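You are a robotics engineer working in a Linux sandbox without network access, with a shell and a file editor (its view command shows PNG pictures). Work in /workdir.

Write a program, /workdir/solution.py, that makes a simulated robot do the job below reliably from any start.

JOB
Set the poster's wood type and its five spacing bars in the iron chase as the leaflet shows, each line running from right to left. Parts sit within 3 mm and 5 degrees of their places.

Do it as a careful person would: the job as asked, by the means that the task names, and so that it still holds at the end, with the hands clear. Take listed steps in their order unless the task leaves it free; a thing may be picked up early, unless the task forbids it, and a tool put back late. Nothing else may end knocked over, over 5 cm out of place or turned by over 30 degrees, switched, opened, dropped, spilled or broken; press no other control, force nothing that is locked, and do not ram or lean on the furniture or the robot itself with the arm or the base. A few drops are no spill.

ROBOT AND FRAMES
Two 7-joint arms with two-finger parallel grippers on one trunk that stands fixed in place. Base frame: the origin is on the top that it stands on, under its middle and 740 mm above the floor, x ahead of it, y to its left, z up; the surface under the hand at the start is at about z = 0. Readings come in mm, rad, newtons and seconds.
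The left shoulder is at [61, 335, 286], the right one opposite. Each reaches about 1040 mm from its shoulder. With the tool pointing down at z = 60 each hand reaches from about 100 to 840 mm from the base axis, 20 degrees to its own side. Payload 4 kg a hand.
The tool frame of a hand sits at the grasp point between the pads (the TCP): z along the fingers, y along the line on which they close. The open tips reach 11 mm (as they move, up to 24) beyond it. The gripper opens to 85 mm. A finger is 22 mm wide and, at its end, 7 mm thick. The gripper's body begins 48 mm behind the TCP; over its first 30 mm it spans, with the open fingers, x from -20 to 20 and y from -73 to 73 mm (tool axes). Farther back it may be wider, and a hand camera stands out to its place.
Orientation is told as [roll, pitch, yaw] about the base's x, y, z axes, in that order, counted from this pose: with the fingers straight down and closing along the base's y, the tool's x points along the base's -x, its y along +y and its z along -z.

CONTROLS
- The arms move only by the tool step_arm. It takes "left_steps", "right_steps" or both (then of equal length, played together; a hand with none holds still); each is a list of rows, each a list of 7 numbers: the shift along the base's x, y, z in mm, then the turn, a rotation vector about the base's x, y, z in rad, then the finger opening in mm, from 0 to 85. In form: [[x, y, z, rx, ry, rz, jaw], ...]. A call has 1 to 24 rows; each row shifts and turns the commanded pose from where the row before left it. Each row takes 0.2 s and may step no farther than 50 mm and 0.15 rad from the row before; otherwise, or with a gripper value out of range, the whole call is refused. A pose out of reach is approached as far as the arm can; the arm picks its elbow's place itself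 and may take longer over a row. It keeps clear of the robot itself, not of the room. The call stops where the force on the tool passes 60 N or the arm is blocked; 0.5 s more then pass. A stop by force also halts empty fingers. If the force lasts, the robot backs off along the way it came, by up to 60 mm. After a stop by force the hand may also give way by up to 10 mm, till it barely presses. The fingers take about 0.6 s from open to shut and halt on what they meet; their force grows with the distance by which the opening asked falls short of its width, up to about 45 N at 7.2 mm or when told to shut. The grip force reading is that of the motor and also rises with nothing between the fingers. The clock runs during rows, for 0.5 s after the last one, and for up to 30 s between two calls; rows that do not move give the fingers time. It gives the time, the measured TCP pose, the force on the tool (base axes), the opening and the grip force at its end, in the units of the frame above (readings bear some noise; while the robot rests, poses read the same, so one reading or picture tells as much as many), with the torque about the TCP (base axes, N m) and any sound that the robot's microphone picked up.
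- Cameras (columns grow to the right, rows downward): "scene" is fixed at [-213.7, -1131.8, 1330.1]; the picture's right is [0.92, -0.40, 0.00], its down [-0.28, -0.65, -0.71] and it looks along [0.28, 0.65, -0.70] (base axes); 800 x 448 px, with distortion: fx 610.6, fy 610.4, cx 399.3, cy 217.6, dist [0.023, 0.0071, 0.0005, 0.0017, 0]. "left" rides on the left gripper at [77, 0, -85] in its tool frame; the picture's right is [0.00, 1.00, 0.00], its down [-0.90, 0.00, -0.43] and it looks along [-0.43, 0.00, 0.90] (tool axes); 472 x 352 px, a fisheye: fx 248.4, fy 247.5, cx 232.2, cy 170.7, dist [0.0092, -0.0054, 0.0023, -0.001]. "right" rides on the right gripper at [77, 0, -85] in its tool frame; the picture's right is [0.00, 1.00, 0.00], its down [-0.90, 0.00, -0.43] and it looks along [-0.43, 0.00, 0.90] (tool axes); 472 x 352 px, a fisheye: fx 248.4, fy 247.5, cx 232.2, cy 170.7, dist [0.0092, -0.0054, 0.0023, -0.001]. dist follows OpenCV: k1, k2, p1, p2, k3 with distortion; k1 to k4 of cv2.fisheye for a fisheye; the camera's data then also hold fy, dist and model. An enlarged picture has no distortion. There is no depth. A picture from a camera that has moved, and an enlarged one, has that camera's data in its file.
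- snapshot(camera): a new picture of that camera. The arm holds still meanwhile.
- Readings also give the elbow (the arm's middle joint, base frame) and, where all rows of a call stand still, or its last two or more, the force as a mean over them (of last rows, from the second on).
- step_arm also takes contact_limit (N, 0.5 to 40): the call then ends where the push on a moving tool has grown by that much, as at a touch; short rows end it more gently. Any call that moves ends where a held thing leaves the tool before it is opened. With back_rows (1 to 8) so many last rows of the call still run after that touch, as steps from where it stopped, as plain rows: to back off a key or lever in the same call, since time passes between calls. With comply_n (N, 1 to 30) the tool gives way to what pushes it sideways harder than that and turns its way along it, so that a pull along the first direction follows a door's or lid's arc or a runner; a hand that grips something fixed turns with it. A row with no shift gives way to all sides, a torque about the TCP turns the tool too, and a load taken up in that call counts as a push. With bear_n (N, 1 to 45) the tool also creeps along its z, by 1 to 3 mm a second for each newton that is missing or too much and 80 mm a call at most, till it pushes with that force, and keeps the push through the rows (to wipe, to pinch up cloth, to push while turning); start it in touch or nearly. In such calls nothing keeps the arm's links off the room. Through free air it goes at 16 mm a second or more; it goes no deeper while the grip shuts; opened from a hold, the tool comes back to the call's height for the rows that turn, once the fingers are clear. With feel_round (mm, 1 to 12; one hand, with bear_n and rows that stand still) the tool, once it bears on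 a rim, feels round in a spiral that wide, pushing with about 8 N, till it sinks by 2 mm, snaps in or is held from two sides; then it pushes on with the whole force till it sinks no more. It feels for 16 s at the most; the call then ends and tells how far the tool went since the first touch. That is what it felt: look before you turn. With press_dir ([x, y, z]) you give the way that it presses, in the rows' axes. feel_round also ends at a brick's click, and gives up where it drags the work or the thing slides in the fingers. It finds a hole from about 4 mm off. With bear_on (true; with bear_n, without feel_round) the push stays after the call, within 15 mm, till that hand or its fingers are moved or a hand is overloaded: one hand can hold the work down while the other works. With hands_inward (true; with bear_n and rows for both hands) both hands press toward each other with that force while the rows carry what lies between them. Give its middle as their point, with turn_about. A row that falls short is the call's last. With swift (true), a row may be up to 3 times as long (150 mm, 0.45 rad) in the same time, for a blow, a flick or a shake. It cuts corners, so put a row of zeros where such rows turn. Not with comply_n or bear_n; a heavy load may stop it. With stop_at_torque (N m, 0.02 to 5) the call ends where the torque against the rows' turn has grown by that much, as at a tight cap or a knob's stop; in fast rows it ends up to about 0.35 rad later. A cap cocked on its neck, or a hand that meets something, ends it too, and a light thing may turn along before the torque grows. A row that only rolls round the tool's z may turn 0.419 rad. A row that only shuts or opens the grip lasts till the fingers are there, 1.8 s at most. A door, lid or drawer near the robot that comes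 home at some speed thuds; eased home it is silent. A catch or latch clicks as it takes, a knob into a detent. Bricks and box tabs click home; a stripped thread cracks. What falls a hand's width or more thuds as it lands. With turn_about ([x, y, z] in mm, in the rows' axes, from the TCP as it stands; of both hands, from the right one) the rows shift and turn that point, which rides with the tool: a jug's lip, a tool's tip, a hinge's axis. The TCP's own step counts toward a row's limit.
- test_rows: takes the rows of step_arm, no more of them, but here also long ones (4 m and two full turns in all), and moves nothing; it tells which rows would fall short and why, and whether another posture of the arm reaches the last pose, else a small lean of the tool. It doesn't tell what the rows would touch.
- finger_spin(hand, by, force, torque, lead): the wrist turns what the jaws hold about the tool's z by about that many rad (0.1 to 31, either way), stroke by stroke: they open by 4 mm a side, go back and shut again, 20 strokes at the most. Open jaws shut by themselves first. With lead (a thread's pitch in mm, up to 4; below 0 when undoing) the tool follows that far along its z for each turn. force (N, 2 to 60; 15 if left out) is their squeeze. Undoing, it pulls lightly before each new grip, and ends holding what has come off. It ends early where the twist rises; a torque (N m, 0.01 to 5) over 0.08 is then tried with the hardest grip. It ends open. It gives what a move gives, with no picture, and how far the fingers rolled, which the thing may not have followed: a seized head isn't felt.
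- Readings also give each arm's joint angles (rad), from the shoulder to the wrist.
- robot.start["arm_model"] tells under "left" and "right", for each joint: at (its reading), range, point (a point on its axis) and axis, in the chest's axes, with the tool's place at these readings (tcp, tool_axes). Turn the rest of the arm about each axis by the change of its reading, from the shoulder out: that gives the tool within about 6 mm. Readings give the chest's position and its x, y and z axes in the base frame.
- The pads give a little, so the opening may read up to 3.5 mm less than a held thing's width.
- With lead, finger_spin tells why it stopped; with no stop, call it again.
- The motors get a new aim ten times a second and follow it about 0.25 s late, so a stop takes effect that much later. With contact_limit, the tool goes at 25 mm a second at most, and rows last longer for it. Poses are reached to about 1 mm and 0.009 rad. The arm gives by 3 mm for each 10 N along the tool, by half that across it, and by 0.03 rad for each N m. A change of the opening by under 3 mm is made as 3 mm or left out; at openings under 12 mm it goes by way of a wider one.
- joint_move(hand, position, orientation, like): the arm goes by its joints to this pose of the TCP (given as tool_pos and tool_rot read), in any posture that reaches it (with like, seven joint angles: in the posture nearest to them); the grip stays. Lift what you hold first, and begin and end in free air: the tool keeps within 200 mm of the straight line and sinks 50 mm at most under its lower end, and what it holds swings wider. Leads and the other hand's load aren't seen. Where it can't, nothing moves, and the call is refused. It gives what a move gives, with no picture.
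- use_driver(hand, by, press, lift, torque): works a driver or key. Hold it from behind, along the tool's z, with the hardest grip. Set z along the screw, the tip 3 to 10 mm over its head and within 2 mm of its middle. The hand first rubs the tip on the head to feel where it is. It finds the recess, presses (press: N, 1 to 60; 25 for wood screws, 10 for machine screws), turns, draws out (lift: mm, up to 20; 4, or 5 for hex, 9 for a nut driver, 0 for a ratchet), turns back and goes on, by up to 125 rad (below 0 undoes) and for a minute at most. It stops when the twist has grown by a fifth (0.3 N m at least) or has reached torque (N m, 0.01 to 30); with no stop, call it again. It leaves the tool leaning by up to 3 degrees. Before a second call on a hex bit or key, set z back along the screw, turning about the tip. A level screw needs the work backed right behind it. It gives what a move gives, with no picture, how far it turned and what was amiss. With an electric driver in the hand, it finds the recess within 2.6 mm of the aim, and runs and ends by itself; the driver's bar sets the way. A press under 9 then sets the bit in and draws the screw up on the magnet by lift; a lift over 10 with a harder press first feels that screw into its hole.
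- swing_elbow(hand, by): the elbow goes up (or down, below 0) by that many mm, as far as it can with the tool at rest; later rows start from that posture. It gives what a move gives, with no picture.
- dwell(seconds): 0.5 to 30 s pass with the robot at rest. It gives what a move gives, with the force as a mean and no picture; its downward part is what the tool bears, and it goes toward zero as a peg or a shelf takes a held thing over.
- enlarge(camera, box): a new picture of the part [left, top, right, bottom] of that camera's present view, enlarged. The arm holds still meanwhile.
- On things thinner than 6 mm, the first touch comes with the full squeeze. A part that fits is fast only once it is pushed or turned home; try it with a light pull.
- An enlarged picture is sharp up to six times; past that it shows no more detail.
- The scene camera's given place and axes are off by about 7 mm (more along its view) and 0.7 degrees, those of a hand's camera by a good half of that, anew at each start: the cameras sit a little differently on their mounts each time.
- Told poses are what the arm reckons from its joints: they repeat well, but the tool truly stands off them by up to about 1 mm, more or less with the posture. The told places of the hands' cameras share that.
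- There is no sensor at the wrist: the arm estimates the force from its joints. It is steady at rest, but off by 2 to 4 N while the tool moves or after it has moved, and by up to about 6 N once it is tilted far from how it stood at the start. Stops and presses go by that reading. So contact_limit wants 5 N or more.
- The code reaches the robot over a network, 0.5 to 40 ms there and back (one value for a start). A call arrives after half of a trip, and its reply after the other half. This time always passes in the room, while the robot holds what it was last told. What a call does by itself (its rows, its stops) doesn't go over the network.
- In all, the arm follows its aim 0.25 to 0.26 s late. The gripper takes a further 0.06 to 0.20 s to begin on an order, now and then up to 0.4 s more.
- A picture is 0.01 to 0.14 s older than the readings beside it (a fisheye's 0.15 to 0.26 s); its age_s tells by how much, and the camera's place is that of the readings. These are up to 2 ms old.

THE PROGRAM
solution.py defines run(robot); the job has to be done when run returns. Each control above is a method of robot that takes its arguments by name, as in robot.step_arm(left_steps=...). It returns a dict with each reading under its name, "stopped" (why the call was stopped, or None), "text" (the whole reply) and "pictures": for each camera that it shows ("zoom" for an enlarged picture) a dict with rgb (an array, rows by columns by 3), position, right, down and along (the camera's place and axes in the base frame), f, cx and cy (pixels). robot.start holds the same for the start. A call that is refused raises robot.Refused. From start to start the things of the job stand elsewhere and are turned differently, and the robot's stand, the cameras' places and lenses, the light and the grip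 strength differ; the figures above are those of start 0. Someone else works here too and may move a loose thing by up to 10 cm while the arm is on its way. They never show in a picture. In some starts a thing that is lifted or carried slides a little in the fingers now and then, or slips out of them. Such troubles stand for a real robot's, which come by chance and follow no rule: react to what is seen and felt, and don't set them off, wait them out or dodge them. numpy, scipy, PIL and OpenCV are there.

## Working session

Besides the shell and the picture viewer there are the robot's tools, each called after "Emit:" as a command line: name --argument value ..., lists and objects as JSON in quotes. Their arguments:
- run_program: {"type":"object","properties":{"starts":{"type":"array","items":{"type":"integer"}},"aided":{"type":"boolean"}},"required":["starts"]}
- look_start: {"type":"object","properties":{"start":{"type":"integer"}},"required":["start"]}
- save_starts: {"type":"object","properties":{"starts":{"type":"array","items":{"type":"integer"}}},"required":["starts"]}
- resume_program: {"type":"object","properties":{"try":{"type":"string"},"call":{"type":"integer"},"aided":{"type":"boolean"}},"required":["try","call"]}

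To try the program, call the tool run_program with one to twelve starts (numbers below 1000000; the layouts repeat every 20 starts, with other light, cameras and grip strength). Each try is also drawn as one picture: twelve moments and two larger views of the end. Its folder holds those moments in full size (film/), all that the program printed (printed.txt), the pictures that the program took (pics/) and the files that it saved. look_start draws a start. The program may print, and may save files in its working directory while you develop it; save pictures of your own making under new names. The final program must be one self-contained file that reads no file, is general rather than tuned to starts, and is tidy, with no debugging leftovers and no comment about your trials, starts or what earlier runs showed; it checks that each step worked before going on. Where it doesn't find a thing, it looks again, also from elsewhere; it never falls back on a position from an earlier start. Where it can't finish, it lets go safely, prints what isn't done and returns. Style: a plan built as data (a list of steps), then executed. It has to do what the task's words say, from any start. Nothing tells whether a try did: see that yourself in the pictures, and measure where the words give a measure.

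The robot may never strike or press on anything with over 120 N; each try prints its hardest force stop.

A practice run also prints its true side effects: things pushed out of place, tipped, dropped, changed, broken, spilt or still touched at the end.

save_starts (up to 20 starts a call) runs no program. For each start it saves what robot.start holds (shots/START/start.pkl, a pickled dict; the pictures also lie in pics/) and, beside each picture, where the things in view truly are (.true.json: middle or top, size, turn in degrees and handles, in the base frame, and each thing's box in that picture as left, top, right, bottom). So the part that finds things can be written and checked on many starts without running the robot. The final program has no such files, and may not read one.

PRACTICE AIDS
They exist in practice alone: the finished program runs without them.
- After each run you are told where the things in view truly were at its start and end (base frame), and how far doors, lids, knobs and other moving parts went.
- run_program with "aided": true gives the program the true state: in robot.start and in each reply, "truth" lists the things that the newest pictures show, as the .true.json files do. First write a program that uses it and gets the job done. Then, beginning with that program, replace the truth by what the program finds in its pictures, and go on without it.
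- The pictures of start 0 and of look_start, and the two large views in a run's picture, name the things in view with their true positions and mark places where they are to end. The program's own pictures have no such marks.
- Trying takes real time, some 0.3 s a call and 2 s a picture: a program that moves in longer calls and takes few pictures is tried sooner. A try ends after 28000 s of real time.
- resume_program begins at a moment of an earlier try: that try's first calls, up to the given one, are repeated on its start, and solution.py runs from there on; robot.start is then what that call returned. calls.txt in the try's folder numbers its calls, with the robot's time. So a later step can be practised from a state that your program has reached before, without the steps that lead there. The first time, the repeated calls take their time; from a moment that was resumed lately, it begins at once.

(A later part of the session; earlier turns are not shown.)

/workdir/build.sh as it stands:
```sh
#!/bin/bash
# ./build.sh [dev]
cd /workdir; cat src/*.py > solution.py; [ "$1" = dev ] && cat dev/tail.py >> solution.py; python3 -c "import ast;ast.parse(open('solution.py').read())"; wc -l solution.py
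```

```bash
cd /workdir && cat src/40_arm.py src/50_bench.py
```

```text
# ---------------------------------------------------------------- the arms

UPPER_ARM, FOREARM, HAND_LENGTH = 421.0, 314.0, 310.0
WRIST_NEAREST, WRIST_FARTHEST = 250.0, 708.0
STEEPEST = np.radians(79)       # with the upper arm upright, the shoulder's joints lose their bearings
ROLL_MARGIN = 0.4               # kept from the ends of the wrist's roll
MOST_BEND = 1.98
OPEN = 85.0


class Trouble(Exception):
    """A step didn't go as planned; the job looks again and carries on from what it finds."""


def camera_pose(picture):
    pose = pose_of(picture["position"])
    pose[:3, :3] = Rotation.from_matrix(np.array([picture[axis] for axis in ("right", "down", "along")]).T).as_matrix()
    return pose


def raised(pose, by):
    return pose_of((0, 0, by)) @ pose


def at_least(pose, height):
    return raised(pose, max(0.0, height - pose[2, 3]))


def upright(pose):
    return level(*pose[:3, 3], yaw_of(pose))


def way_between(start, target, height):
    """Up, across and down. A hand that leans far stands upright for the way across, lest its wrist turn over."""
    def stops(end):
        high = at_least(end, height)
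        return [high] * bool(high[2, 3] > end[2, 3] + 1) + [upright(high)] * (tilt_of(end) > 0.6)

    return stops(start) + stops(target)[::-1] + [target]


@dataclass
class Shot:
    """A picture and the state of the arm that took it."""
    arm: "Arm"
    picture: dict
    tool: np.ndarray
    opening: float

    def view(self):
        return View(self.picture, self.tool @ self.arm.mount, gripper_boxes(self.tool, self.opening))


class Arm:
    """One arm. Its tool pose is as the robot tells it: z up along the fingers, y the closing line."""

    def __init__(self, robot, side):
        self.robot, self.side = robot, side
        start = robot.start
        self.read(start)
        self.shoulder = (np.array(start["chest position"])
                         + np.array(start["arm_model"][side]["point"][1]) @ np.array(start["chest axes"]))
        self.lens = start["pictures"][side]
        self.mount = inverse(self.tool) @ camera_pose(self.lens)
        self.aim, self.jaw = self.tool.copy(), OPEN
        self.holding = None         # the grip by which it holds a part
        self.lost = None            # a part that slipped out, as it was then
        self.cramped = False
        self.easy_posture = (self.joints * (1, 1, 0, 1, 0, 1, 0)).tolist()

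    def read(self, reply):
        self.tool = pose_of(reply[f"{self.side}_tool_pos"])
        self.tool[:3, :3] = Rotation.from_euler("xyz", reply[f"{self.side}_tool_rot"]).as_matrix()
        self.opening = reply[f"{self.side}_opening"]
        self.elbow = np.array(reply[f"{self.side}_elbow"])
        self.joints = np.array(reply[f"{self.side}_joint angles"])

    def wrist(self, tool):
        return carry(tool, (0, 0, HAND_LENGTH)) - self.shoulder

    def heading(self, tool):
        return np.arctan2(*self.wrist(tool)[1::-1])

    def roll(self, tool):
        """How far the wrist is rolled from the one end of its range."""
        return (self.heading(tool) - yaw_of(tool)) % (2 * np.pi)

    @staticmethod
    def spans(height):
        """The least and the greatest level distance of the wrist from the shoulder, at this height over it."""
        nearest, farthest = (np.sqrt(max(limit ** 2 - height ** 2, 0)) for limit in (WRIST_NEAREST, WRIST_FARTHEST))
        drop = UPPER_ARM * np.sin(STEEPEST) - height
        steep = UPPER_ARM * np.cos(STEEPEST) + np.sqrt(FOREARM ** 2 - drop ** 2) if drop < FOREARM else 0
        return max(nearest, steep), farthest

    def bend(self, tool):
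        """The angle between the hand and the forearm, with the elbow up."""
        wrist = self.wrist(tool)
        length = np.linalg.norm(wrist)
        slope = np.arcsin(wrist[2] / length) - np.arccos((FOREARM ** 2 + length ** 2 - UPPER_ARM ** 2) / (2 * FOREARM * length))
        return np.arccos(-tool[:3, 2] @ carry(level(0, 0, 0, self.heading(tool)), (np.cos(slope), 0, np.sin(slope))))

    def reaches(self, *tools):
        for tool in tools:
            wrist = self.wrist(tool)
            nearest, farthest = self.spans(wrist[2])
            if not (nearest <= np.hypot(*wrist[:2]) <= farthest and ROLL_MARGIN < self.roll(tool) < 2 * np.pi - ROLL_MARGIN
                    and self.bend(tool) < MOST_BEND):
                return False
        return True

    def within_reach(self, tool):
        """The pose, shifted level toward or away from the shoulder as far as is needed to reach it."""
        wrist = self.wrist(tool)
        span, (nearest, farthest) = np.hypot(*wrist[:2]), self.spans(wrist[2])
        return pose_of((*(wrist[:2] * (np.clip(span, nearest - 2, farthest + 2) / span - 1)), 0)) @ tool

    def looking_from(self, eye, yaw, pitch=0.0):
        """A pose that puts the camera at `eye`, leaning sideways as little as the reach allows."""
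        poses = [level(*eye, yaw) @ pose_of(turn=(lean, 0, 0)) @ pose_of(turn=(0, pitch, 0)) @ pose_of(-self.mount[:3, 3])
                 for lean in (0, 0.1, -0.1, 0.2, -0.2, 0.3, -0.3, 0.4, -0.4)]
        return min(poses, key=lambda pose: round(np.linalg.norm(self.within_reach(pose) - pose)))

    def path(self, start, target, pace, turn_step):
        """Poses from the start to the target, turning the way that the wrist allows."""
        start_yaw, yaw = (self.heading(pose) - self.roll(pose) for pose in (start, target))
        leans = [turn_of(inverse(level(0, 0, 0, yaw_of(pose))) @ pose) for pose in (start, target)]
        shift = target[:3, 3] - start[:3, 3]
        swing = abs(yaw - start_yaw) + np.linalg.norm(leans[1] - leans[0])
        count = int(max(np.linalg.norm(shift) / pace, swing / turn_step)) + 1
        return [self.within_reach(level(*(start[:3, 3] + s * shift), start_yaw + s * (yaw - start_yaw))
                                  @ pose_of(turn=leans[0] + s * (leans[1] - leans[0])))
                for s in np.arange(1, count + 1) / count]

    def rows_through(self, targets, pace, turn_step=0.14):
        """The rows that lead from the present aim through the targets, and the pose that they end in."""
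        rows, aim = [], self.aim
        for target in targets:
            for pose in self.path(aim, target, pace, turn_step):
                shift, turn = pose[:3, 3] - aim[:3, 3], turn_of(pose @ inverse(aim))
                pieces = int(np.linalg.norm(shift) / (pace + 14)) + 1
                rows += [[float(v) for v in (*shift / pieces, *turn / pieces, self.jaw)]] * pieces
                aim = pose
        return rows, aim

    def can_follow(self, *targets):
        """Ask the robot whether the arm, as it stands, could go through these poses."""
        rows, _ = self.rows_through(targets, 200, 0.7)
        try:
            return len(rows) <= 24 and "every row is in reach" in self.robot.test_rows(**{f"{self.side}_steps": rows})["text"]
        except self.robot.Refused:
            return False

    def send(self, rows, **options):
        reply = self.robot.step_arm(**{f"{self.side}_steps": rows}, **options)
        self.read(reply)
        return reply

    def move(self, *targets, pace=35.0, touch=None, rest=0, again=True):
        """Go through the targets. False where a touch of `touch` newtons ended the move."""
        rows, self.aim = self.rows_through(targets, pace)
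        rows += [[0] * 6 + [self.jaw]] * rest
        stopped = None
        while rows and not stopped:
            stopped = self.send(rows[:24], **({"contact_limit": touch} if touch else {}))["stopped"]
            rows = rows[24:]
        miss = self.tool[:3, 3] - self.aim[:3, 3]
        twist = turn_of(self.tool @ inverse(self.aim))
        arrived = not stopped and np.linalg.norm(miss) < 3 and np.linalg.norm(twist) < 0.03
        if arrived:
            self.aim[:3, :3] = pose_of(turn=0.3 * twist)[:3, :3] @ self.aim[:3, :3]
            self.aim[:3, 3] += 0.35 * miss
        else:
            self.aim = self.tool.copy()
        self.check_hold()
        if arrived or touch:
            return arrived
        if again and not stopped:
            return self.move(targets[-1], pace=min(pace, 15), rest=2, again=False)
        self.cramped = not stopped
        raise Trouble(f"the {self.side} arm didn't get there: {stopped or 'it fell short'}")

    def settle(self, target, tolerance=0.3):
        """Correct the pose till the readings are on the target, or as near as the joints go."""
        for _ in range(4):
            if np.linalg.norm((self.tool - target)[:2, 3]) < tolerance and abs(wrap(yaw_of(self.tool) - yaw_of(target))) < 0.008:
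                break
            self.move(target)

    def lift_elbow(self):
        """The elbow drifts sideways as the arm moves about; bring it back over the line to the wrist."""
        across = np.cross(self.wrist(self.tool), (0, 0, 1))
        if abs((self.elbow - self.shoulder) @ across) > 60 * np.linalg.norm(across):
            self.read(self.robot.swing_elbow(hand=self.side, by=200))
            self.check_hold()

    def unwind(self):
        """Go back to a posture like the one that the arm began in, if it has got into one that cramps it."""
        if not self.cramped and np.abs(self.joints[[2, 4]]).max() < 1.6:
            return
        heading = -0.6 * np.sign(self.shoulder[1])
        rest = level(*self.shoulder[:2], 180, heading) @ level(330, 0, 0, -np.pi)
        for target in (at_least(self.aim, 150), level(*rest[:3, 3], yaw_of(self.aim))):
            with suppress(Trouble):
                self.move(target)
        if self.tool[2, 3] < 110:
            raise Trouble(f"the {self.side} arm can't get clear")
        if self.joints[5] < 0:
            self.turn_wrist_over()
        with suppress(self.robot.Refused):
            self.read(self.robot.joint_move(hand=self.side, position=rest[:3, 3].tolist(),
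                                            orientation=[0, 0, yaw_of(rest)], like=self.easy_posture))
        self.aim, self.cramped = self.tool.copy(), False

    def turn_wrist_over(self):
        """Swing the hand up through the line of the forearm, then round that line till it hangs down again."""
        def swing(axis, angle):
            count = int(abs(angle) / 0.14) + 1
            turn = axis / np.linalg.norm(axis) * angle / count
            self.send([[0, 0, 0, *turn.tolist(), self.jaw]] * count, turn_about=(HAND_LENGTH * self.tool[:3, 2]).tolist())

        def forearm():
            return self.shoulder + self.wrist(self.tool) - self.elbow

        swing(np.cross(forearm(), self.tool[:3, 2]), 0.5 - self.joints[5])
        swing(forearm(), -self.joints[4] * np.sign(self.shoulder[1]))

    def rise(self, height, pace=15.0):
        if self.aim[2, 3] < height - 1:
            self.move(at_least(self.aim, height), pace=pace)

    def travel(self, target, height):
        """Go to a pose with the TCP no lower than `height` on the way, and come to rest there."""
        target = self.within_reach(target)
        self.move(*way_between(self.aim, target, height), rest=2)
        self.lift_elbow()

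    def set_jaw(self, opening):
        self.jaw = float(np.clip(opening, 0, OPEN))
        self.send([[0] * 6 + [self.jaw]] * 2)

    def check_hold(self):
        if self.holding and self.opening < self.jaw + 1.5:
            self.lost, self.holding = Part(self.holding.kind, self.tool @ inverse(self.holding.hold)), None
            raise Trouble(f"the {self.lost.kind} slipped out of the fingers")

    def let_go(self, by=6.0):
        self.holding = None
        self.set_jaw(self.opening + by)

    def shoot(self, points=None):
        """Take a picture: the whole view, or the part of it that holds these points."""
        if points is None:
            picture = self.robot.snapshot(camera=self.side)["pictures"][self.side]
        else:
            pixels = View(self.lens, self.tool @ self.mount).project(points)
            size = np.array(self.lens["rgb"].shape[1::-1])
            low = np.clip(pixels.min(0), 0, size - 40)
            high = np.clip(pixels.max(0), low + 40, size)
            picture = self.robot.enlarge(camera=self.side, box=[int(v) for v in (*low, *high)])["pictures"]["zoom"]
        return Shot(self, picture, self.tool.copy(), self.opening)


def around(kind, pose, margin):
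    """Points that frame a part, for an enlarged picture."""
    _, low, high = box_of(kind, pose)
    spans = [np.linspace(low[i] - margin, high[i] + margin, 3) for i in (0, 1)]
    return carry(pose, [(x, y, z) for x in spans[0] for y in spans[1] for z in (0, high[2])])


# ---------------------------------------------------------------- the plan


@dataclass(eq=False)
class Step:
    """One part and its place in the chase. `toward` points to where it is to close up."""
    kind: str
    x: float
    y: float
    toward: tuple
    bias: float = 0.0           # type keeps a little to the right, to leave room for the line's last block

    def __str__(self):
        return f"{self.kind} at ({self.x:.0f}, {self.y:.0f})"

    @property
    def slot(self):
        return level(self.x, self.y, CHASE_FLOOR)


def line_of_type(text, y):
    """The blocks of one line, from right to left."""
    steps, edge = [], SIZE["long bar"][0] / 2
    for index, kind in enumerate(text):
        steps.append(Step(kind, edge - TYPE_WIDTH[kind] / 2, y, (1, 0), 0.3 + 0.15 * index))
        edge -= TYPE_WIDTH[kind] + GAP
    return steps


SIDE_X, END_Y = (np.array(CHASE_WELL) - BAR) / 2 - GAP
LINE_Y = END_Y / 2
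PLAN = [
    Step("short bar", SIDE_X, 0, (1, 0)),
    Step("short bar", -SIDE_X, 0, (-1, 0)),
    Step("long bar", 0, END_Y, (0, 1)),
    Step("long bar", 0, -END_Y, (0, -1)),
    *line_of_type("ATELIER", LINE_Y),
    Step("long bar", 0, 0, (0, 1)),
    *line_of_type("OUVERT!", -LINE_Y),
]

# ---------------------------------------------------------------- what is known of the bench

TYPE_DEPTH, BAR_DEPTH = 8.5, 11.0   # how far the tips reach down a part's sides when it is set
STANDOFF = 17.0                 # room for a finger between a bar and its place
CLEARANCE = 10.0                # between a carried part and the tops of the rest


@dataclass
class Grip:
    """A hold on a part: the tool's pose in the part's frame, and the width between the pads."""
    arm: Arm
    kind: str
    hold: np.ndarray
    width: float


def hold_for(kind, axis, sign, depth, shift=0.0, lean=0.0, up=(0, 0, 1)):
    """A hold that closes along one of the part's axes, from as near to `up` as that allows, then leaned."""
    half = np.array(SIZE[kind]) / 2
    if axis == 2:
        half[2] = height_of(kind) / 2
    closing = sign * np.eye(3)[axis]
    side = np.cross(closing, up) / np.linalg.norm(np.cross(closing, up))
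    tool = pose_of(half * (0, 0, 1) + shift * sign * side)
    tool[:3, :3] = np.column_stack([side, closing, np.cross(side, closing)]) @ pose_of(turn=(0, lean, 0))[:3, :3]
    surface = np.min(half / np.maximum(np.abs(tool[:3, 2]), 1e-6))
    return tool @ pose_of((0, 0, surface - depth + tip_reach(2 * half[axis]))), 2 * half[axis]


def rests_of(kind):
    """The ways to put a part down on a level top: upright, then type also on its sides and ends."""
    turns = [(0, 0, 0)] + ([(0, 1, 0), (0, -1, 0), (1, 0, 0), (-1, 0, 0)] if kind in GLYPHS else [])
    poses = [pose_of(turn=np.array(turn) * np.pi / 2) @ pose_of((0, 0, -height_of(kind) / 2)) for turn in turns]
    return [raised(pose, -corners_of(box_of(kind, pose))[:, 2].min()) for pose in poses]


class Bench:
    """Where everything is, and what room that leaves for a hand."""

    def __init__(self):
        self.chase = None
        self.board = None
        self.loose = []
        self.placed = {}            # step -> pose in the chase's frame

    @property
    def board_z(self):
        return self.chase[2, 3]

    @property
    def ground(self):
        return Part("board", level(*self.board[:2, 3], self.board_z - SIZE["board"][2], yaw_of(self.board)))

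    def parts(self):
        return [Part(step.kind, self.chase @ pose) for step, pose in self.placed.items()] + self.loose

    def chase_boxes(self, without=None):
        return rim_boxes(self.chase) + [box_of(step.kind, self.chase @ pose) for step, pose in self.placed.items()
                                        if step is not without]

    def boxes(self, without=None):
        return self.chase_boxes() + [part.box for part in self.loose if part is not without]

    def solids(self, without=None):
        """All boxes, with the chase's floor, the board and the bench top under them."""
        _, low, high = box_of("chase", self.chase)
        return self.boxes(without) + [(self.chase, low, np.r_[high[:2], CHASE_FLOOR]), self.ground.box,
                                      (self.ground.pose, np.array([-900, -600, -30]), np.array([900, 600, 0]))]

    def missing(self):
        """The kinds of the parts that are neither set nor known to lie anywhere."""
        return list(Counter(step.kind for step in PLAN) - Counter(part.kind for part in self.parts()))

    def over_chase(self, part):
        return inside(carry(inverse(self.chase), part.middle), *np.array(CHASE_WELL) / 2)

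    def stands_on_board(self, part):
        return tilt_of(part.pose) < 0.1 and abs(part.pose[2, 3] - self.board_z) < 4 and not self.over_chase(part)

    def stands_in_chase(self, part):
        return tilt_of(part.pose) < 0.08 and part.pose[2, 3] < self.board_z + CHASE_FLOOR + 2.5 and self.over_chase(part)

    def strays(self):
        return [part for part in self.loose if not self.stands_on_board(part)]

    def error(self, step):
        """How far a set part is from its place, as a share of what the job allows."""
        pose = self.placed[step]
        return max(np.linalg.norm(pose[:2, 3] - (step.x, step.y)) / 3, abs(wrap(yaw_of(pose), np.pi)) / np.radians(5))

    def room_for(self, step):
        """The X of the nearest set faces to the left and to the right of a place, and the kind on the left."""
        left, right, kind = -CHASE_WELL[0] / 2, CHASE_WELL[0] / 2, None
        for other, pose in self.placed.items():
            if abs(other.y - step.y) < SIZE[other.kind][1] / 2:
                half = SIZE[other.kind][0] / 2
                if other.x > step.x:
                    right = min(right, pose[0, 3] - half)
                elif pose[0, 3] + half > left:
                    left, kind = pose[0, 3] + half, other.kind
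        return left, right, kind

    def clear_height(self, below=24.0):
        """The TCP's height at which what hangs this far below it clears everything."""
        tops = [corners_of(part.box)[:, 2].max() for part in self.loose]
        return max(tops + [self.board_z + CHASE_FLOOR + TYPE_HEIGHT]) + CLEARANCE + below

    def free_for(self, tool, openings, without=None):
        """Whether the hand has room at this pose. Its bulk also keeps off whatever stands round the board."""
        bulk = carry(inverse(self.ground.pose), np.vstack([corners_of(box) for box in wrist_boxes(tool)]))
        if np.any(np.abs(bulk[:, :2]) - np.array(SIZE["board"][:2]) / 2 > 15 + 0.7 * bulk[:, 2:]):
            return False
        solids = [(box, corners_of(box)) for box in self.solids(without)]
        solids = [(box, corners.min(0) - 1, corners.max(0) + 1) for box, corners in solids]
        for own in [box for opening in openings for box in gripper_boxes(tool, opening)] + wrist_boxes(tool):
            corners = corners_of(own)
            if any(np.all((corners.min(0) < high) & (corners.max(0) > low)) and overlap(own, box, 1.0)
                   for box, low, high in solids):
                return False
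        return True

    def free_spots(self, part):
        """Level poses on the board where this part has room all round, the roomiest first."""
        half = np.array(SIZE[part.kind][:2]) / 2
        footprint = np.outer(np.linspace(-1, 1, 9), np.eye(3)[np.argmax(half)] * (half.max() - half.min()))
        x, y = np.meshgrid(np.arange(*WORK_AREA[:2], 20.0), np.arange(*WORK_AREA[2:], 20.0))
        middles = np.stack([x.ravel(), y.ravel(), np.full(x.size, self.board_z)], axis=1)
        rated = []
        for yaw in yaw_of(self.chase) + np.arange(4) * np.pi / 2:
            points = middles[:, None] + carry(level(0, 0, 0, yaw), footprint)
            room = np.min(np.array(SIZE["board"][:2]) / 2 + 12 - np.abs(carry(inverse(self.board), points)[..., :2]), axis=2)
            for pose, low, high in self.boxes(part) + [box_of("chase", self.chase)]:
                corners = corners_of((pose, low, high))
                beyond = np.maximum(corners.min(0) - points, points - corners.max(0))[..., :2]
                room = np.minimum(room, np.linalg.norm(np.maximum(beyond, 0), axis=2))
            room = room.min(axis=1) - half.min()
            rated += [(room[i], level(*middles[i], yaw)) for i in np.argsort(-room)[:25] if room[i] > 20]
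        return [spot for _, spot in sorted(rated, key=lambda pair: -round(pair[0] / 10))]

    def can_take(self, part, grip):
        tool = part.pose @ grip.hold
        return grip.arm.reaches(tool, raised(tool, 40)) and self.free_for(tool, (grip.width, grip.width + 10), part)

    def setting_grips(self, arm, step, part):
        """The grips by which this arm takes a part straight to its place, each with its cost."""
        kind = step.kind
        # The pads must not stand out to the right of a narrow block, where its neighbour is.
        shift = min(0.0, (SIZE[kind][0] - PAD_WIDTH) / 2 - 1.5) if kind in GLYPHS else 0.0
        for sign in (1, -1):
            grip = Grip(arm, kind, *hold_for(kind, int(kind != "short bar"), sign,
                                             TYPE_DEPTH if kind in GLYPHS else BAR_DEPTH, shift))
            put = self.chase @ step.slot @ grip.hold
            stand = self.chase @ pose_of((*(-STANDOFF * np.array(step.toward)), 0)) @ step.slot @ grip.hold
            if arm.reaches(put, raised(put, 40), stand) and self.can_take(part, grip):
                stretch = max(np.linalg.norm(arm.wrist(tool)) for tool in (part.pose @ grip.hold, put))
                yield stretch + 80 * (sign < 0), grip

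    def moving_grips(self, arm, part):
        """The grips by which this arm can lift a part however it lies: for each way in, the firmest."""
        up = part.pose[2, :3]
        shifts = (0, -4, 4, -8, 8) if part.kind in GLYPHS else (0, -25, 25, -50, 50)
        for lean in (0, 0.15, -0.15, 0.3, -0.3, 0.45, -0.45, 0.6, -0.6, 0.8, -0.8, 0.95, -0.95):
            for axis, sign in product((1, 0, 2), (1, -1)):
                if SIZE[part.kind][axis] < 60 and abs(up[axis]) < 0.72:
                    grips = (Grip(arm, part.kind, *hold_for(part.kind, axis, sign, depth, shift, lean, up))
                             for depth, shift in product((13, 10, 7.5, 5.5, 3.5), shifts))
                    yield from islice((grip for grip in grips if self.can_take(part, grip)), 1)

    def can_put(self, grip, spot, part):
        tool = spot @ grip.hold
        return (tilt_of(tool) < 1.15 and grip.arm.reaches(tool, raised(tool, 40))
                and self.free_for(tool, (grip.width + 10,), part))
```

```bash
cd /workdir && sed -n 1,290p src/60_job.py
```

```text
# ---------------------------------------------------------------- the job

TOUCH = 6.0                     # N
SQUEEZE = 8.0                   # the jaws are told to close by this much past a part's width
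GOOD = 0.75                     # the share of the job's tolerance beyond which a set part is corrected
TRIES = 20                      # actions and setbacks allowed for one step
HIGH = 150.0                    # a TCP at this height clears anything on the board


class Job(Bench):
    def __init__(self, robot):
        super().__init__()
        self.arms = [Arm(robot, side) for side in ("left", "right")]
        self.busy = None
        self.calibrated = set()
        self.surveys = 0
        self.vain_searches = 0
        self.tries = Counter()
        self.doubted = []           # parts that a close look didn't confirm
        self.vouched = set()        # steps whose parts were confirmed from several close views
        self.last_held = None       # where a part was when it was last in a hand
        self.random = np.random.default_rng(0)

    # ------------------------------------------------------------ sharing the bench

    def stand_by(self, arm):
        arm.travel(level(*(arm.shoulder[:2] + (300, 0)), HIGH, -2), HIGH)

    def park(self, arm):
        heading = np.sign(arm.shoulder[1]) * 1.2
        x, y = arm.shoulder[:2] + 390 * np.array([np.cos(heading), np.sin(heading)])
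        if np.linalg.norm(arm.tool[:2, 3] - (x, y)) > 60:
            self.stand_by(arm)
            arm.travel(level(x, y, HIGH + 50, heading - 2), HIGH)

    def use(self, arm):
        """Give this arm the bench; the other one stands aside."""
        if self.busy is not arm:
            for other in self.arms:
                if other is not arm:
                    self.park(other)
            self.busy = arm
            self.stand_by(arm)
        return arm

    def busy_first(self):
        return sorted(self.arms, key=lambda arm: arm is not self.busy)

    # ------------------------------------------------------------ looking

    def overview(self):
        """Pictures of the whole work area; each survey takes them from other places."""
        shift = (0, 60, -60)[self.surveys % 3]
        self.surveys += 1
        shots = []
        for arm in self.busy_first():
            self.use(arm)
            arm.jaw = OPEN
            for y in np.sign(arm.shoulder[1]) * np.array([430, 260, 90]) + shift:
                arm.travel(arm.looking_from((350, y, 305), -np.pi / 2, 0.2), HIGH)
                shots.append(arm.shoot([(x, y + dy, 0) for x in (120, 300, 490) for dy in (-125, 110)]))
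        return shots

    def survey(self):
        """Find the board, the chase and all parts anew."""
        shots = self.overview()
        chase = find_chase([shot.view() for shot in shots], SIZE["board"][2])
        if chase is None:
            raise Trouble("the chase isn't in view")
        turned = self.chase is not None and abs(wrap(yaw_of(chase) - yaw_of(self.chase))) > np.pi / 2
        height = chase[2, 3] if self.chase is None else self.board_z
        self.chase = level(chase[0, 3], chase[1, 3], height, yaw_of(chase) + np.pi * turned)
        for arm in self.busy_first():
            if arm not in self.calibrated:
                self.calibrate(self.use(arm))
                self.calibrated.add(arm)
        unseen = self.inspect(self.busy) if self.placed else []
        views = [shot.view() for shot in shots]
        self.list_parts(views)
        while self.missing() and self.search(views):
            pass
        for step in reversed(unseen):
            if not self.strays():       # else a stray may merely hide it
                self.last_held = Part(step.kind, self.chase @ self.placed.pop(step))
                self.search(views)
        self.vain_searches = self.vain_searches + 1 if self.missing() else 0
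        if 0 < self.vain_searches < 3 and not self.strays():
            raise Trouble(f"not found: {', '.join(self.missing())}")

    def list_parts(self, views):
        """The parts that stand on the board, with those known from before that are now half hidden."""
        self.board = find_board(views, self.board_z) if self.board is None else self.board
        if self.board is None:
            raise Trouble("the board isn't in view")
        before = [part for part in self.loose if part not in self.doubted and self.stands_on_board(part)]
        self.loose = [part for part in find_parts(views, self.ground.box, [box_of("chase", self.chase)])
                      if not any(other.kind == part.kind and np.linalg.norm(other.middle - part.middle) < 4
                                 for other in self.doubted)]
        self.doubted = []
        for part in before:
            if part.kind in self.missing() and not any(overlap(part.box, other.box, -3) for other in self.loose):
                if any(fit_part(view, part.kind, part.pose, (1.5, 1.5, 1, 0.002, 0.002, 0.02)).quality > 0.45
                       for view in best_views(views, part.kind, part.pose)):
                    self.loose.append(part)

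    def look_round(self, place, radius):
        """Slanting pictures of a place from several sides."""
        frame = [(place[0] + x, place[1] + y, self.board_z + 15) for x in (-radius, radius) for y in (-radius, radius)]
        views = []
        for arm in sorted(self.arms, key=lambda arm: abs(np.linalg.norm((place - arm.shoulder)[:2]) - 430)):
            yaws = np.arctan2(*(place - arm.shoulder)[1::-1]) - np.array([1.1, 2.5, 3.8, 5.1])
            poses = [arm.looking_from(carry(level(*place[:2], 0, yaw), (-125, 0, 240)), yaw, -0.1) for yaw in yaws]
            if len(views) < 3 and any(arm.reaches(pose) for pose in poses):
                self.use(arm).jaw = OPEN
                arm.rise(HIGH)
                for pose in filter(arm.can_follow, poses):
                    arm.travel(pose, HIGH - 20)
                    views.append(arm.shoot(frame).view())
        return views

    def examine(self, place, kinds):
        """The part of one of these kinds that close views show about a place, however it lies, or None."""
        radius = 75 if all(kind in GLYPHS for kind in kinds) else 115
        clues = [Clues(view, self) for view in self.look_round(place, radius)]
        if len(clues) < 3:
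            return None
        rating, part = max((find_stray(clues, self, kind, self.random) for kind in kinds), key=lambda pair: pair[0])
        if rating > FOUND - 0.06 and np.linalg.norm((part.middle - place)[:2]) > 45:
            clues += [Clues(view, self) for view in self.look_round(part.middle, radius)]
            rating, part = find_stray(clues, self, part.kind, self.random)
        self.facing(part)
        if self.stands_in_chase(part):
            part.pose = level(*part.pose[:2, 3], self.board_z + CHASE_FLOOR, yaw_of(part.pose))
        return part if rating > FOUND else None

    def search(self, overview):
        """Look closely for a missing part where it was last held, and where the overview shows something unknown."""
        kinds = sorted(set(self.missing()))
        places = oddities([Clues(view, self) for view in overview], self)
        if self.last_held and self.last_held.kind in kinds:
            hint = self.last_held.middle
            places = [hint] + [place for place in places if np.linalg.norm((place - hint)[:2]) > 40]
        for place in places:
            if part := self.examine(place, kinds):
                self.adopt(part)
                return True
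        return False

    def adopt(self, part):
        """Take note of a found part: as set, where it stands at the next free place for it, else as loose."""
        step = next(step for step in PLAN if step.kind == part.kind and step not in self.placed)
        pose = inverse(self.chase) @ part.pose
        near = np.linalg.norm(pose[:2, 3] - (step.x, step.y)) < (3 if part.kind in GLYPHS else STANDOFF + 6)
        if near and self.stands_in_chase(part) and abs(yaw_of(pose)) < 0.08:
            self.placed[step] = pose
            self.vouched.add(step)
        else:
            self.loose.append(part)

    def vantage(self, arm, turn=0.0, pitch=0.0):
        """A pose from which the camera sees the whole chase past the fingers."""
        flats = [self.chase @ level(0, 0, 0, turn + flip) for flip in (0, np.pi)]
        poses = [arm.looking_from(carry(flat, (-70 + 150 * pitch, 0, 270)), yaw_of(flat), pitch) for flat in flats]
        return min(poses, key=lambda pose: abs(arm.roll(pose) - 2.2))

    def calibrate(self, arm):
        """Find how the camera truly sits on the hand, from views of the chase and one touch of its floor."""
        given, seen = arm.mount, []

        def sight(points, spread):
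            shot = arm.shoot(points)
            view = shot.view()
            fit = fit_loose(view, "chase", self.chase, (spread, spread, 1.5 * spread, 0.01, 0.01, 0.02))
            if fit.quality < 0.8:
                raise Trouble("the chase isn't where it was")
            seen.append((shot.tool, inverse(view.pose) @ fit.pose))
            self.chase = upright(fit.pose)

        def solve(floor=None):
            def misfit(x):
                mount, chase = given @ pose_of(x[:3], x[3:6]), level(*x[6:])
                errors = [inverse(chase) @ tool @ mount @ sighting for tool, sighting in seen]
                felt = (seen[-1][0] @ mount @ seen[-1][1])[2, 3] + CHASE_FLOOR - floor if floor else 0.0
                return np.concatenate([e[:3, 3] / 0.5 for e in errors] + [turn_of(e) / 0.002 for e in errors]
                                      + [[felt / 0.1], x[:3] / 5, x[3:6] / 0.015])

            solution = least_squares(misfit, np.r_[np.zeros(6), self.chase[:3, 3], yaw_of(self.chase)])
            if np.abs(solution.fun).max() > 6:
                raise Trouble("the views of the chase don't agree")
            arm.mount = given @ pose_of(solution.x[:3], solution.x[3:6])
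            self.chase = level(*solution.x[6:])

        arm.jaw = OPEN
        for turn, pitch in ((-np.pi / 2, 0), (-np.pi / 4, 0), (0, 0.4), (0, 0)):
            arm.travel(self.vantage(arm, turn, pitch), HIGH)
            sight(around("chase", self.chase, 16), 6)
        solve()
        over = level(*self.chase[:3, 3], yaw_of(arm.aim))
        arm.jaw = TYPE_LENGTH
        arm.move(raised(over, 50))
        if arm.move(raised(over, 14), pace=2, touch=TOUCH):
            raise Trouble("the chase's floor wasn't felt")
        floor = arm.tool[2, 3] - tip_reach(arm.opening)
        arm.move(raised(over, 75), rest=2)
        sight(None, 1.2)
        solve(floor)

    def fit_chase(self, view, spread, boxes=(), riders=()):
        """Where this picture shows the chase."""
        fit = fit_part(view, "chase", self.chase, spread, self.boxes()[4:] + list(boxes), riders=riders)
        if fit.quality < 0.65:
            raise Trouble("the chase isn't where it was")
        self.chase = upright(fit.pose)
        return fit.pose

    def inspect(self, arm):
        """Look at the chase from above and measure all that has been set in it. Returns what doesn't show."""
        arm.travel(self.vantage(arm), self.clear_height())
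        arm.set_jaw(OPEN)
        view = arm.shoot(around("chase", self.chase, 8)).view()
        chase = self.fit_chase(view, (2.5, 2.5, 1.5, 0.005, 0.005, 0.015))
        unseen = []
        for step, pose in self.placed.items():
            fit = best_of([fit_part(view, step.kind, chase @ level(pose[0, 3] + shift, pose[1, 3], CHASE_FLOOR, yaw_of(pose)),
                                    (2, 2, 0.1, 0.001, 0.001, 0.03), self.chase_boxes(step))
                           for shift in ((0, -3, 3) if step.kind in GLYPHS else (0,))])
            if fit.quality > 0.62:
                self.placed[step] = inverse(chase) @ fit.pose
            elif step not in self.vouched:
                unseen.append(step)
        return unseen

    def look_in_hand(self, grip):
        """Measure how the part sits between the fingers. False where it doesn't show there."""
        arm, kind = grip.arm, grip.kind
        guess = arm.tool @ inverse(grip.hold)
        view = arm.shoot(around(kind, guess, 10)).view()
        closing = np.abs(grip.hold[:3, 1]) > 0.7
        # A block may sink in the fingers as it is carried. How low a bar hangs, the picture can't tell.
        shifts, turn = ((1.5, 1.5, 1.5), 0.03) if kind in GLYPHS else ((1.5, 1.5, 0.3), 0.01)
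        slides = ((0, 1), (4, 2), (8, 2)) if kind in GLYPHS and arm.holding else ((0, 1),)
        fit = best_of([fit_part(view, kind, raised(guess, -sunk), np.r_[np.where(closing, 0.8, np.multiply(shifts, widen)),
                                                                        np.where(closing, turn, 0.006) * widen])
                       for sunk, widen in slides])
        if fit.quality > 0.55:
            grip.hold = inverse(fit.pose) @ arm.tool
        return fit.quality > 0.55

    # ------------------------------------------------------------ taking and putting down

    def facing(self, part):
        """A part that looks the same both ways round is taken the way that needs the least turn."""
        if part.kind in SYMMETRIC and abs(wrap(yaw_of(part.pose) - yaw_of(self.chase))) > np.pi / 2:
            part.pose = part.pose @ level(0, 0, 0, np.pi)

    @staticmethod
    def backed_off(tool, by):
        """The pose drawn back as nearly upward as the plane of the pads allows."""
        way = np.cross(tool[:3, 1], np.cross((0, 0, 1), tool[:3, 1]))
        return pose_of(by * way / np.linalg.norm(way)) @ tool

    def carry_height(self, grip, *tools):
        """The TCP's height for carrying a part, turned as at these poses."""
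        tools += tuple(upright(tool) for tool in tools if tilt_of(tool) > 0.6)
        return self.clear_height(max(tool[2, 3] - corners_of(box_of(grip.kind, tool @ inverse(grip.hold)))[:, 2].min()
                                     + 10 * tilt_of(tool) for tool in tools))

    def take(self, part, grip):
        """Look at the part from close by, grip it and lift it."""
        arm = self.use(grip.arm)
        arm.jaw = grip.width + 14
        arm.travel(self.backed_off(part.pose @ grip.hold, 60), self.clear_height(30))
        if not part.searched:
            view = arm.shoot(around(part.kind, part.pose, 12)).view()
            fit = fit_loose(view, part.kind, part.pose, (3, 3, 1, 0.003, 0.003, 0.04), self.boxes(part))
            if fit.quality < 0.65 or part.kind in GLYPHS and likeness(view, part.kind, fit.pose, self.boxes(part)) < 0.75:
                self.doubted.append(part)
                raise Trouble(f"the {part.kind} isn't where it was")
            part.pose = upright(fit.pose)
        tool = part.pose @ grip.hold
        arm.jaw = grip.width + 10
        arm.move(self.backed_off(tool, 26))
        if not arm.move(tool, pace=5, touch=TOUCH + 2) and np.linalg.norm((arm.tool - tool)[:3, 3]) > 1.5:
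            raise Trouble(f"a finger met something beside the {part.kind}")
        arm.set_jaw(grip.width - SQUEEZE)
        self.last_held = part
        grip.hold = inverse(part.pose) @ arm.tool
        if abs(arm.opening - grip.width + 0.7) > 3.5 or not (part.searched or self.look_in_hand(grip)):
            arm.set_jaw(grip.width + 10)
            raise Trouble(f"the fingers didn't close on the {part.kind} as planned")
```

```bash
cd /workdir && sed -n 290,570p src/60_job.py
```

```text
            raise Trouble(f"the fingers didn't close on the {part.kind} as planned")
        arm.holding = grip
        self.loose.remove(part)
        arm.rise(self.carry_height(grip, arm.tool))

    def can_carry(self, part, grip, spot):
        """Ask the robot whether the arm could bring the part from where it is to the spot."""
        take, put = part.pose @ grip.hold, spot @ grip.hold
        height = self.carry_height(grip, take, put)
        self.use(grip.arm).rise(height)
        return grip.arm.can_follow(*way_between(grip.arm.aim, take, height), *way_between(take, put, height))

    def put_down(self, grip, spot):
        arm = grip.arm
        tool = spot @ grip.hold
        arm.travel(raised(tool, 16), self.carry_height(grip, arm.tool, tool))
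        arm.move(raised(tool, -4), pace=2, touch=TOUCH)
        self.last_held = Part(grip.kind, spot)
        self.loose.append(self.last_held)
        arm.let_go(10)
        arm.move(self.backed_off(arm.aim, 45), pace=20)

    def resting_places(self, part):
        """Lists of poses to put a part down in, the most useful first: ready to be set, upright, lying."""
        step = next(step for step in PLAN if step.kind == part.kind and step not in self.placed)
        spots = self.free_spots(part)
        if self.tries[step] > 3:
            self.random.shuffle(spots)
        upright, *lying = rests_of(part.kind)
        others = [other for other in self.loose if other is not part]
        before, self.loose = self.loose, others
        ready = [spot for spot in spots if abs(wrap(yaw_of(spot) - yaw_of(self.chase))) < 0.1
                 and any(any(self.setting_grips(arm, step, Part(part.kind, spot))) for arm in self.arms)]
        self.loose = before
        return ready, [spot @ upright for spot in spots], [spot @ rest for spot in spots[:24] for rest in lying]

    def move_aside(self, part):
        """Move a part to a free spot on the board, turning it upright as far as one grip allows."""
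        def cost(grip):
            variety = self.random.uniform(0, 0.5) if part.searched else 0
            return round(tilt_of(part.pose @ grip.hold), 1) + 0.2 * (grip.arm is not self.busy) + variety

        choices = [sorted(self.moving_grips(arm, part), key=cost) for arm in self.arms]
        choices = sorted(filter(None, choices), key=lambda grips: cost(grips[0]))
        for spots in self.resting_places(part):
            for grips in choices:
                plans = ((grip, spot) for grip in grips
                         for spot in islice((spot for spot in spots if self.can_put(grip, spot, part)), 3))
                for grip, spot in islice(plans, 15):
                    if self.can_carry(part, grip, spot):
                        self.take(part, grip)
                        self.put_down(grip, spot)
                        return
        raise Trouble(f"no grip reaches the {part.kind}")

    # ------------------------------------------------------------ setting

    def hover(self, grip, over):
        """Hold the part over a pose in the chase; see it and the chase from there. Returns the chase's pose."""
        arm = grip.arm
        height = self.carry_height(grip, arm.tool)
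        arm.travel(at_least(self.chase @ over @ grip.hold, height), height)
        if not self.look_in_hand(grip) or tilt_of(grip.hold) > 0.2:
            raise Trouble(f"the {grip.kind} has shifted in the fingers")
        held = box_of(grip.kind, arm.tool @ inverse(grip.hold))
        riders = [(other.kind, pose) for other, pose in self.placed.items()]
        return self.fit_chase(arm.shoot().view(), (1.5, 1.5, 1, 0.003, 0.003, 0.008), [held], riders)

    def lower_bar(self, step, grip):
        """Lower a bar, one end first, a finger's thickness short of its place. False where it caught."""
        arm, toward = grip.arm, np.array(step.toward, float)
        lengthwise = np.array([abs(toward[1]), abs(toward[0]), 0])
        length = SIZE[step.kind] @ lengthwise
        ends = (-CHASE_WELL[1] / 2, CHASE_WELL[1] / 2) if step.kind == "short bar" else self.room_for(step)[:2]
        play = np.clip((ends[1] - ends[0] - length) / 2, 0.3, 1.0)
        centre = np.r_[(step.x, step.y) - STANDOFF * toward, CHASE_FLOOR] + lengthwise * np.mean(ends)
        chase = self.hover(grip, pose_of(centre))
        hinge = pose_of(lengthwise * length / 2)

        def tool(shift, height, slope=0.0):
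            dipped = hinge @ pose_of(turn=np.cross((0, 0, 1), lengthwise) * slope) @ inverse(hinge)
            return chase @ pose_of(centre + lengthwise * shift + (0, 0, height)) @ dipped @ grip.hold

        slope, rim = 8 / length, SIZE["chase"][2] - CHASE_FLOOR
        arm.move(tool(-2.5, rim + 3, slope))
        arm.settle(tool(-2.5, rim + 3, slope), 0.5)
        way = tool(-2.5, rim - 4, slope), tool(play, rim - 4, slope), tool(play, rim - 4), tool(0, 8)
        return arm.move(*way, pace=2, touch=TOUCH + 3) and self.seat(step, grip, chase, tool(0, -1))

    def lower_type(self, step, grip):
        """Lower a block a little clear of its neighbours, then close it up. False where it caught."""
        arm, half = grip.arm, SIZE[step.kind][0] / 2
        left, right, on_left = self.room_for(step)
        x = min(step.x + step.bias, right - half + 0.3)
        between_bars = any(other.kind == "long bar" and 0 < step.y - other.y < LINE_Y + 1 for other in self.placed)
        y, clear_y = (step.y + GAP, 0) if between_bars else (step.y + 0.3, -2)
        snug = x - half - left < 3.5
        if snug:
            x = (left + right) / 2 if on_left in GLYPHS else max(right - half - 0.2, left + half + 1)
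        clear_x = 0 if snug and on_left in GLYPHS else -2
        chase = self.hover(grip, level(x, y, CHASE_FLOOR))

        def tool(offset_x, offset_y, height):
            return chase @ level(x + offset_x, y + offset_y, CHASE_FLOOR + height) @ grip.hold

        tips = corners_of(gripper_boxes(inverse(chase) @ tool(0, 0, 0), grip.width)[1])[:, 2].min()
        lowest = max(-0.5, CHASE_FLOOR + SIZE["long bar"][2] + 0.3 - tips)
        # Where a bar is close on the left, the block closes up to the right before it comes down beside that bar.
        way = [tool(clear_x, clear_y, BAR + 2), tool(0, clear_y, BAR + 2)] if snug else []
        way += [tool(0 if snug else clear_x, clear_y, lowest + 1.5)]
        arm.move(tool(clear_x, clear_y, TYPE_HEIGHT + 1))
        arm.settle(tool(clear_x, clear_y, TYPE_HEIGHT + 1))
        if not arm.move(*way, pace=2 if snug else 3, touch=TOUCH):
            return False
        arm.move(tool(0, 0, lowest + 1.5), pace=1, touch=TOUCH + 3)
        return self.seat(step, grip, chase, tool(0, 0, lowest))

    def seat(self, step, grip, chase, tool):
        """Lower the part the last bit, let go and lift the fingers clear. False where it didn't go down."""
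        arm = grip.arm
        arm.move(tool, pace=1.5, touch=TOUCH)
        pose = inverse(chase) @ arm.tool @ inverse(grip.hold)
        if pose[2, 3] > CHASE_FLOOR + (7 if step.kind in GLYPHS else 5):
            return False
        self.placed[step] = pose
        arm.let_go(5)
        arm.move(raised(arm.aim, 24), pace=10)
        return True

    def set_part(self, step, grip):
        """Bring the held part into the chase; where it catches, lift it and look again."""
        arm = grip.arm
        for _ in range(3):
            if (self.lower_type if step.kind in GLYPHS else self.lower_bar)(step, grip):
                return
            arm.rise(self.carry_height(grip, arm.tool), pace=8)
        raise Trouble(f"the {step.kind} catches on the way in")

    def push_home(self, step):
        """Slide a bar to its place with the edges of both open fingers. False where they have no room."""
        toward, spread, back = np.array([*step.toward, 0.0]), 64.0, (BAR + PAD_WIDTH) / 2
        now = self.placed[step][:3, 3] * (1, 1, 0)
        home = now + toward * (toward[:2] @ ((step.x, step.y) - now[:2]) + (2 if step.x == step.y == 0 else 1) * GAP)
        start = now - toward * (back + 3.5)

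        def tool(point, height, yaw):
            return self.chase @ level(point[0], point[1], CHASE_FLOOR + height + tip_reach(spread), yaw)

        yaws = np.arctan2(*step.toward[::-1]) + np.array([0, np.pi])
        ways = [(arm, yaw) for arm in self.busy_first()
                for yaw in sorted(yaws, key=lambda yaw: abs(arm.roll(tool(start, 0, yaw)) - arm.roll(arm.aim)))
                if arm.reaches(tool(start, 3, yaw), tool(home - toward * back, 3, yaw), tool(start, 40, yaw))
                and self.free_for(tool(start, 3, yaw), (spread,))]
        if not ways:
            return False
        arm, yaw = ways[0]
        self.use(arm).rise(self.clear_height())
        arm.jaw = spread
        arm.travel(tool(start, TYPE_HEIGHT + 4, yaw), self.clear_height())
        if not arm.move(tool(start, 3, yaw), pace=5, touch=TOUCH + 2):
            raise Trouble(f"a finger met something beside the {step.kind}")
        arm.move(tool(home - toward * (back - 1.5), 3, yaw), pace=2, touch=2 * TOUCH)
        reached = carry(inverse(self.chase), arm.tool[:3, 3]) + toward * back
        self.placed[step] = level(*(now + toward * (toward @ (reached - now)))[:2], CHASE_FLOOR)
        arm.move(tool(reached - toward * (back + 4), 3, yaw), rest=1)
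        arm.move(raised(arm.aim, TYPE_HEIGHT + 4))
        return True

    def correct(self, step):
        """Push a bar on that stopped short; take anything else out, to be set again."""
        short = np.dot(step.toward, (step.x, step.y) - self.placed[step][:2, 3])
        if step.kind not in GLYPHS and short > 1.5 and self.push_home(step):
            return
        part = Part(step.kind, self.chase @ self.placed.pop(step), searched=True)
        if step not in self.vouched:
            self.last_held = part
            part = self.examine(part.middle, [step.kind]) or part
        self.loose.append(part)
        self.vouched.discard(step)
        if not any(any(self.moving_grips(arm, part)) for arm in self.arms):
            self.placed[step] = inverse(self.chase) @ self.loose.pop().pose
            self.tries[step] = TRIES

    def work_on(self, step):
        """Take the next action toward having this step done."""
        if self.strays():
            self.move_aside(max(self.strays(), key=lambda part: part.middle[2]))
            self.recover()
            self.survey()
            return
        if step in self.placed:
            self.correct(step)
        else:
            parts = [part for part in self.loose if part.kind == step.kind]
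            if not parts:
                raise Trouble(f"no {step.kind} is in view")
            for part in parts:
                self.facing(part)
            vary = 50 * max(self.tries[step] - 3, 0)    # after setbacks, other grips get their turn
            options = sorted(((cost + 60 * (arm is not self.busy) + self.random.uniform(0, vary), part, grip)
                              for part in parts for arm in self.arms for cost, grip in self.setting_grips(arm, step, part)),
                             key=lambda option: option[0])
            part, grip = next(((part, grip) for _, part, grip in options if self.can_carry(part, grip, self.chase @ step.slot)),
                              (parts[self.tries[step] % len(parts)], None))
            if grip is None:
                self.move_aside(part)
                return
            self.take(part, grip)
            self.set_part(step, grip)
            if step.kind not in GLYPHS:
                self.push_home(step)
        unseen = self.inspect(self.busy)
        if unseen:
            raise Trouble(f"not seen in the chase: {', '.join(map(str, unseen))}")

    # ------------------------------------------------------------ carrying out the plan

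    def recover(self):
        """Get the busy hand empty and clear of everything."""
        arm = self.busy
        if arm is None:
            return
        if arm.lost:
            self.last_held, arm.lost = arm.lost, None
        grip = arm.holding
        if grip:
            arm.rise(self.carry_height(grip, arm.tool), pace=10)
            held = Part(grip.kind, arm.tool @ inverse(grip.hold))
            spots = [spot for spots in self.resting_places(held) for spot in spots if self.can_put(grip, spot, None)]
            if not spots:
                raise Trouble(f"there is no room to put the {grip.kind} down")
            self.put_down(grip, spots[0])
        elif arm.opening > 12:
            arm.set_jaw(max(arm.jaw, arm.opening + 5))
        with suppress(Trouble):
            clear = self.backed_off(arm.aim, 30 * (arm.aim[2, 3] < 80))
            arm.move(clear, at_least(clear, HIGH - 20), upright(at_least(clear, HIGH)), pace=20)
        arm.unwind()

    def next_step(self):
        """The first step of the plan that isn't done. A set part that can't be bettered is left as it is."""
        return next((step for step in PLAN if step not in self.placed
                     or self.error(step) > GOOD and self.tries[step] < TRIES - 6), None)

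    def execute(self):
        troubled = True
        while (step := self.next_step()) and self.tries[step] < TRIES:
            self.tries[step] += 1
            try:
                if troubled:
                    self.recover()
                    self.survey()
                    troubled = False
                else:
                    self.work_on(step)
            except Trouble as trouble:
                print(f"{step}: {trouble}")
                troubled = True

    def finish(self):
        """Let go, stand clear and tell what isn't done."""
        for action in (self.recover, *(partial(self.park, arm) for arm in self.busy_first())):
            try:
                action()
            except Trouble as trouble:
                print(trouble)
        undone = [str(step) for step in PLAN if step not in self.placed or self.error(step) > 1]
        print("Not done: " + ", ".join(undone) if undone else "All parts are set.")


def run(robot):
    job = Job(robot)
    job.execute()
    job.finish()
```

```bash
cd /workdir && cat dev/slips.py && cat dev/mk.sh && cat dev/log.sh && cat /tmp/s.py; echo '_SEED,_ODDS,_COUNT = 2,0.3,6' > /tmp/s.py && dev/mk.sh dev/slips.py /tmp/s.py
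```

```text
# ---- injected slips: the jaws open in mid move at a random moment of a carry
_SLIP = dict(rng=None, due=None, left=0)
_send1 = Arm.send
def _send_slip(self, rows, **o):
    s = _SLIP
    if s["rng"] is None:
        s["rng"], s["left"] = np.random.default_rng(int(_SEED + abs(self.mount[0, 3]) * 1e5) % 2 ** 31), _COUNT
    if not self.holding:
        s["due"] = None
        return _send1(self, rows, **o)
    if s["due"] is None:
        s["due"] = int(s["rng"].integers(0, 34)) if s["left"] and s["rng"].random() < _ODDS else 10 ** 6
    if s["due"] >= len(rows):
        s["due"] -= len(rows)
        return _send1(self, rows, **o)
    k, wide = s["due"], min(85.0, self.holding.width + 8)
    s["left"] -= 1; s["due"] = 10 ** 6
    rows = rows[:k] + [[*row[:6], wide] for row in (rows[k:k + 3] + [[0] * 7] * 2)[:3]]
    r = dict(_send1(self, rows[-24:], **o) if len(rows) <= 24 else (_send1(self, rows[:-3], **o), _send1(self, rows[-3:], **o))[1])
    _say("   SLIP", self.holding.kind, "at", _p(self.tool))
    r["stopped"], s["now"] = "slip", True
    return r
_check1 = Arm.check_hold
def _check_slip(self):
    if _SLIP.pop("now", None):
        real, self.opening = self.opening, self.jaw
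        try: _check1(self)
        finally: self.opening = self.jaw = real
    _check1(self)
Arm.check_hold = _check_slip
Arm.send = _send_slip
#!/bin/bash
# dev/mk.sh file... : dev build plus experiment files
cd /workdir; ./build.sh dev >/dev/null; cat "$@" >> solution.py; python3 -c "import ast;ast.parse(open('solution.py').read())"
#!/bin/bash
# compact log: dev/log.sh RUNPREFIX [grep pattern]
f=$(ls -d /workdir/runs/$1*|head -1)/dev.txt
sed 's/stopped in row.*/STOP/; s/ elbow.*//; s/-0\.0 /0 /g; s/ 0\.0 / 0 /g; s/fit //' $f | grep -E "${2:-.}" | cut -c1-${3:-170}
_SEED,_ODDS,_COUNT = 2,0.3,6
```

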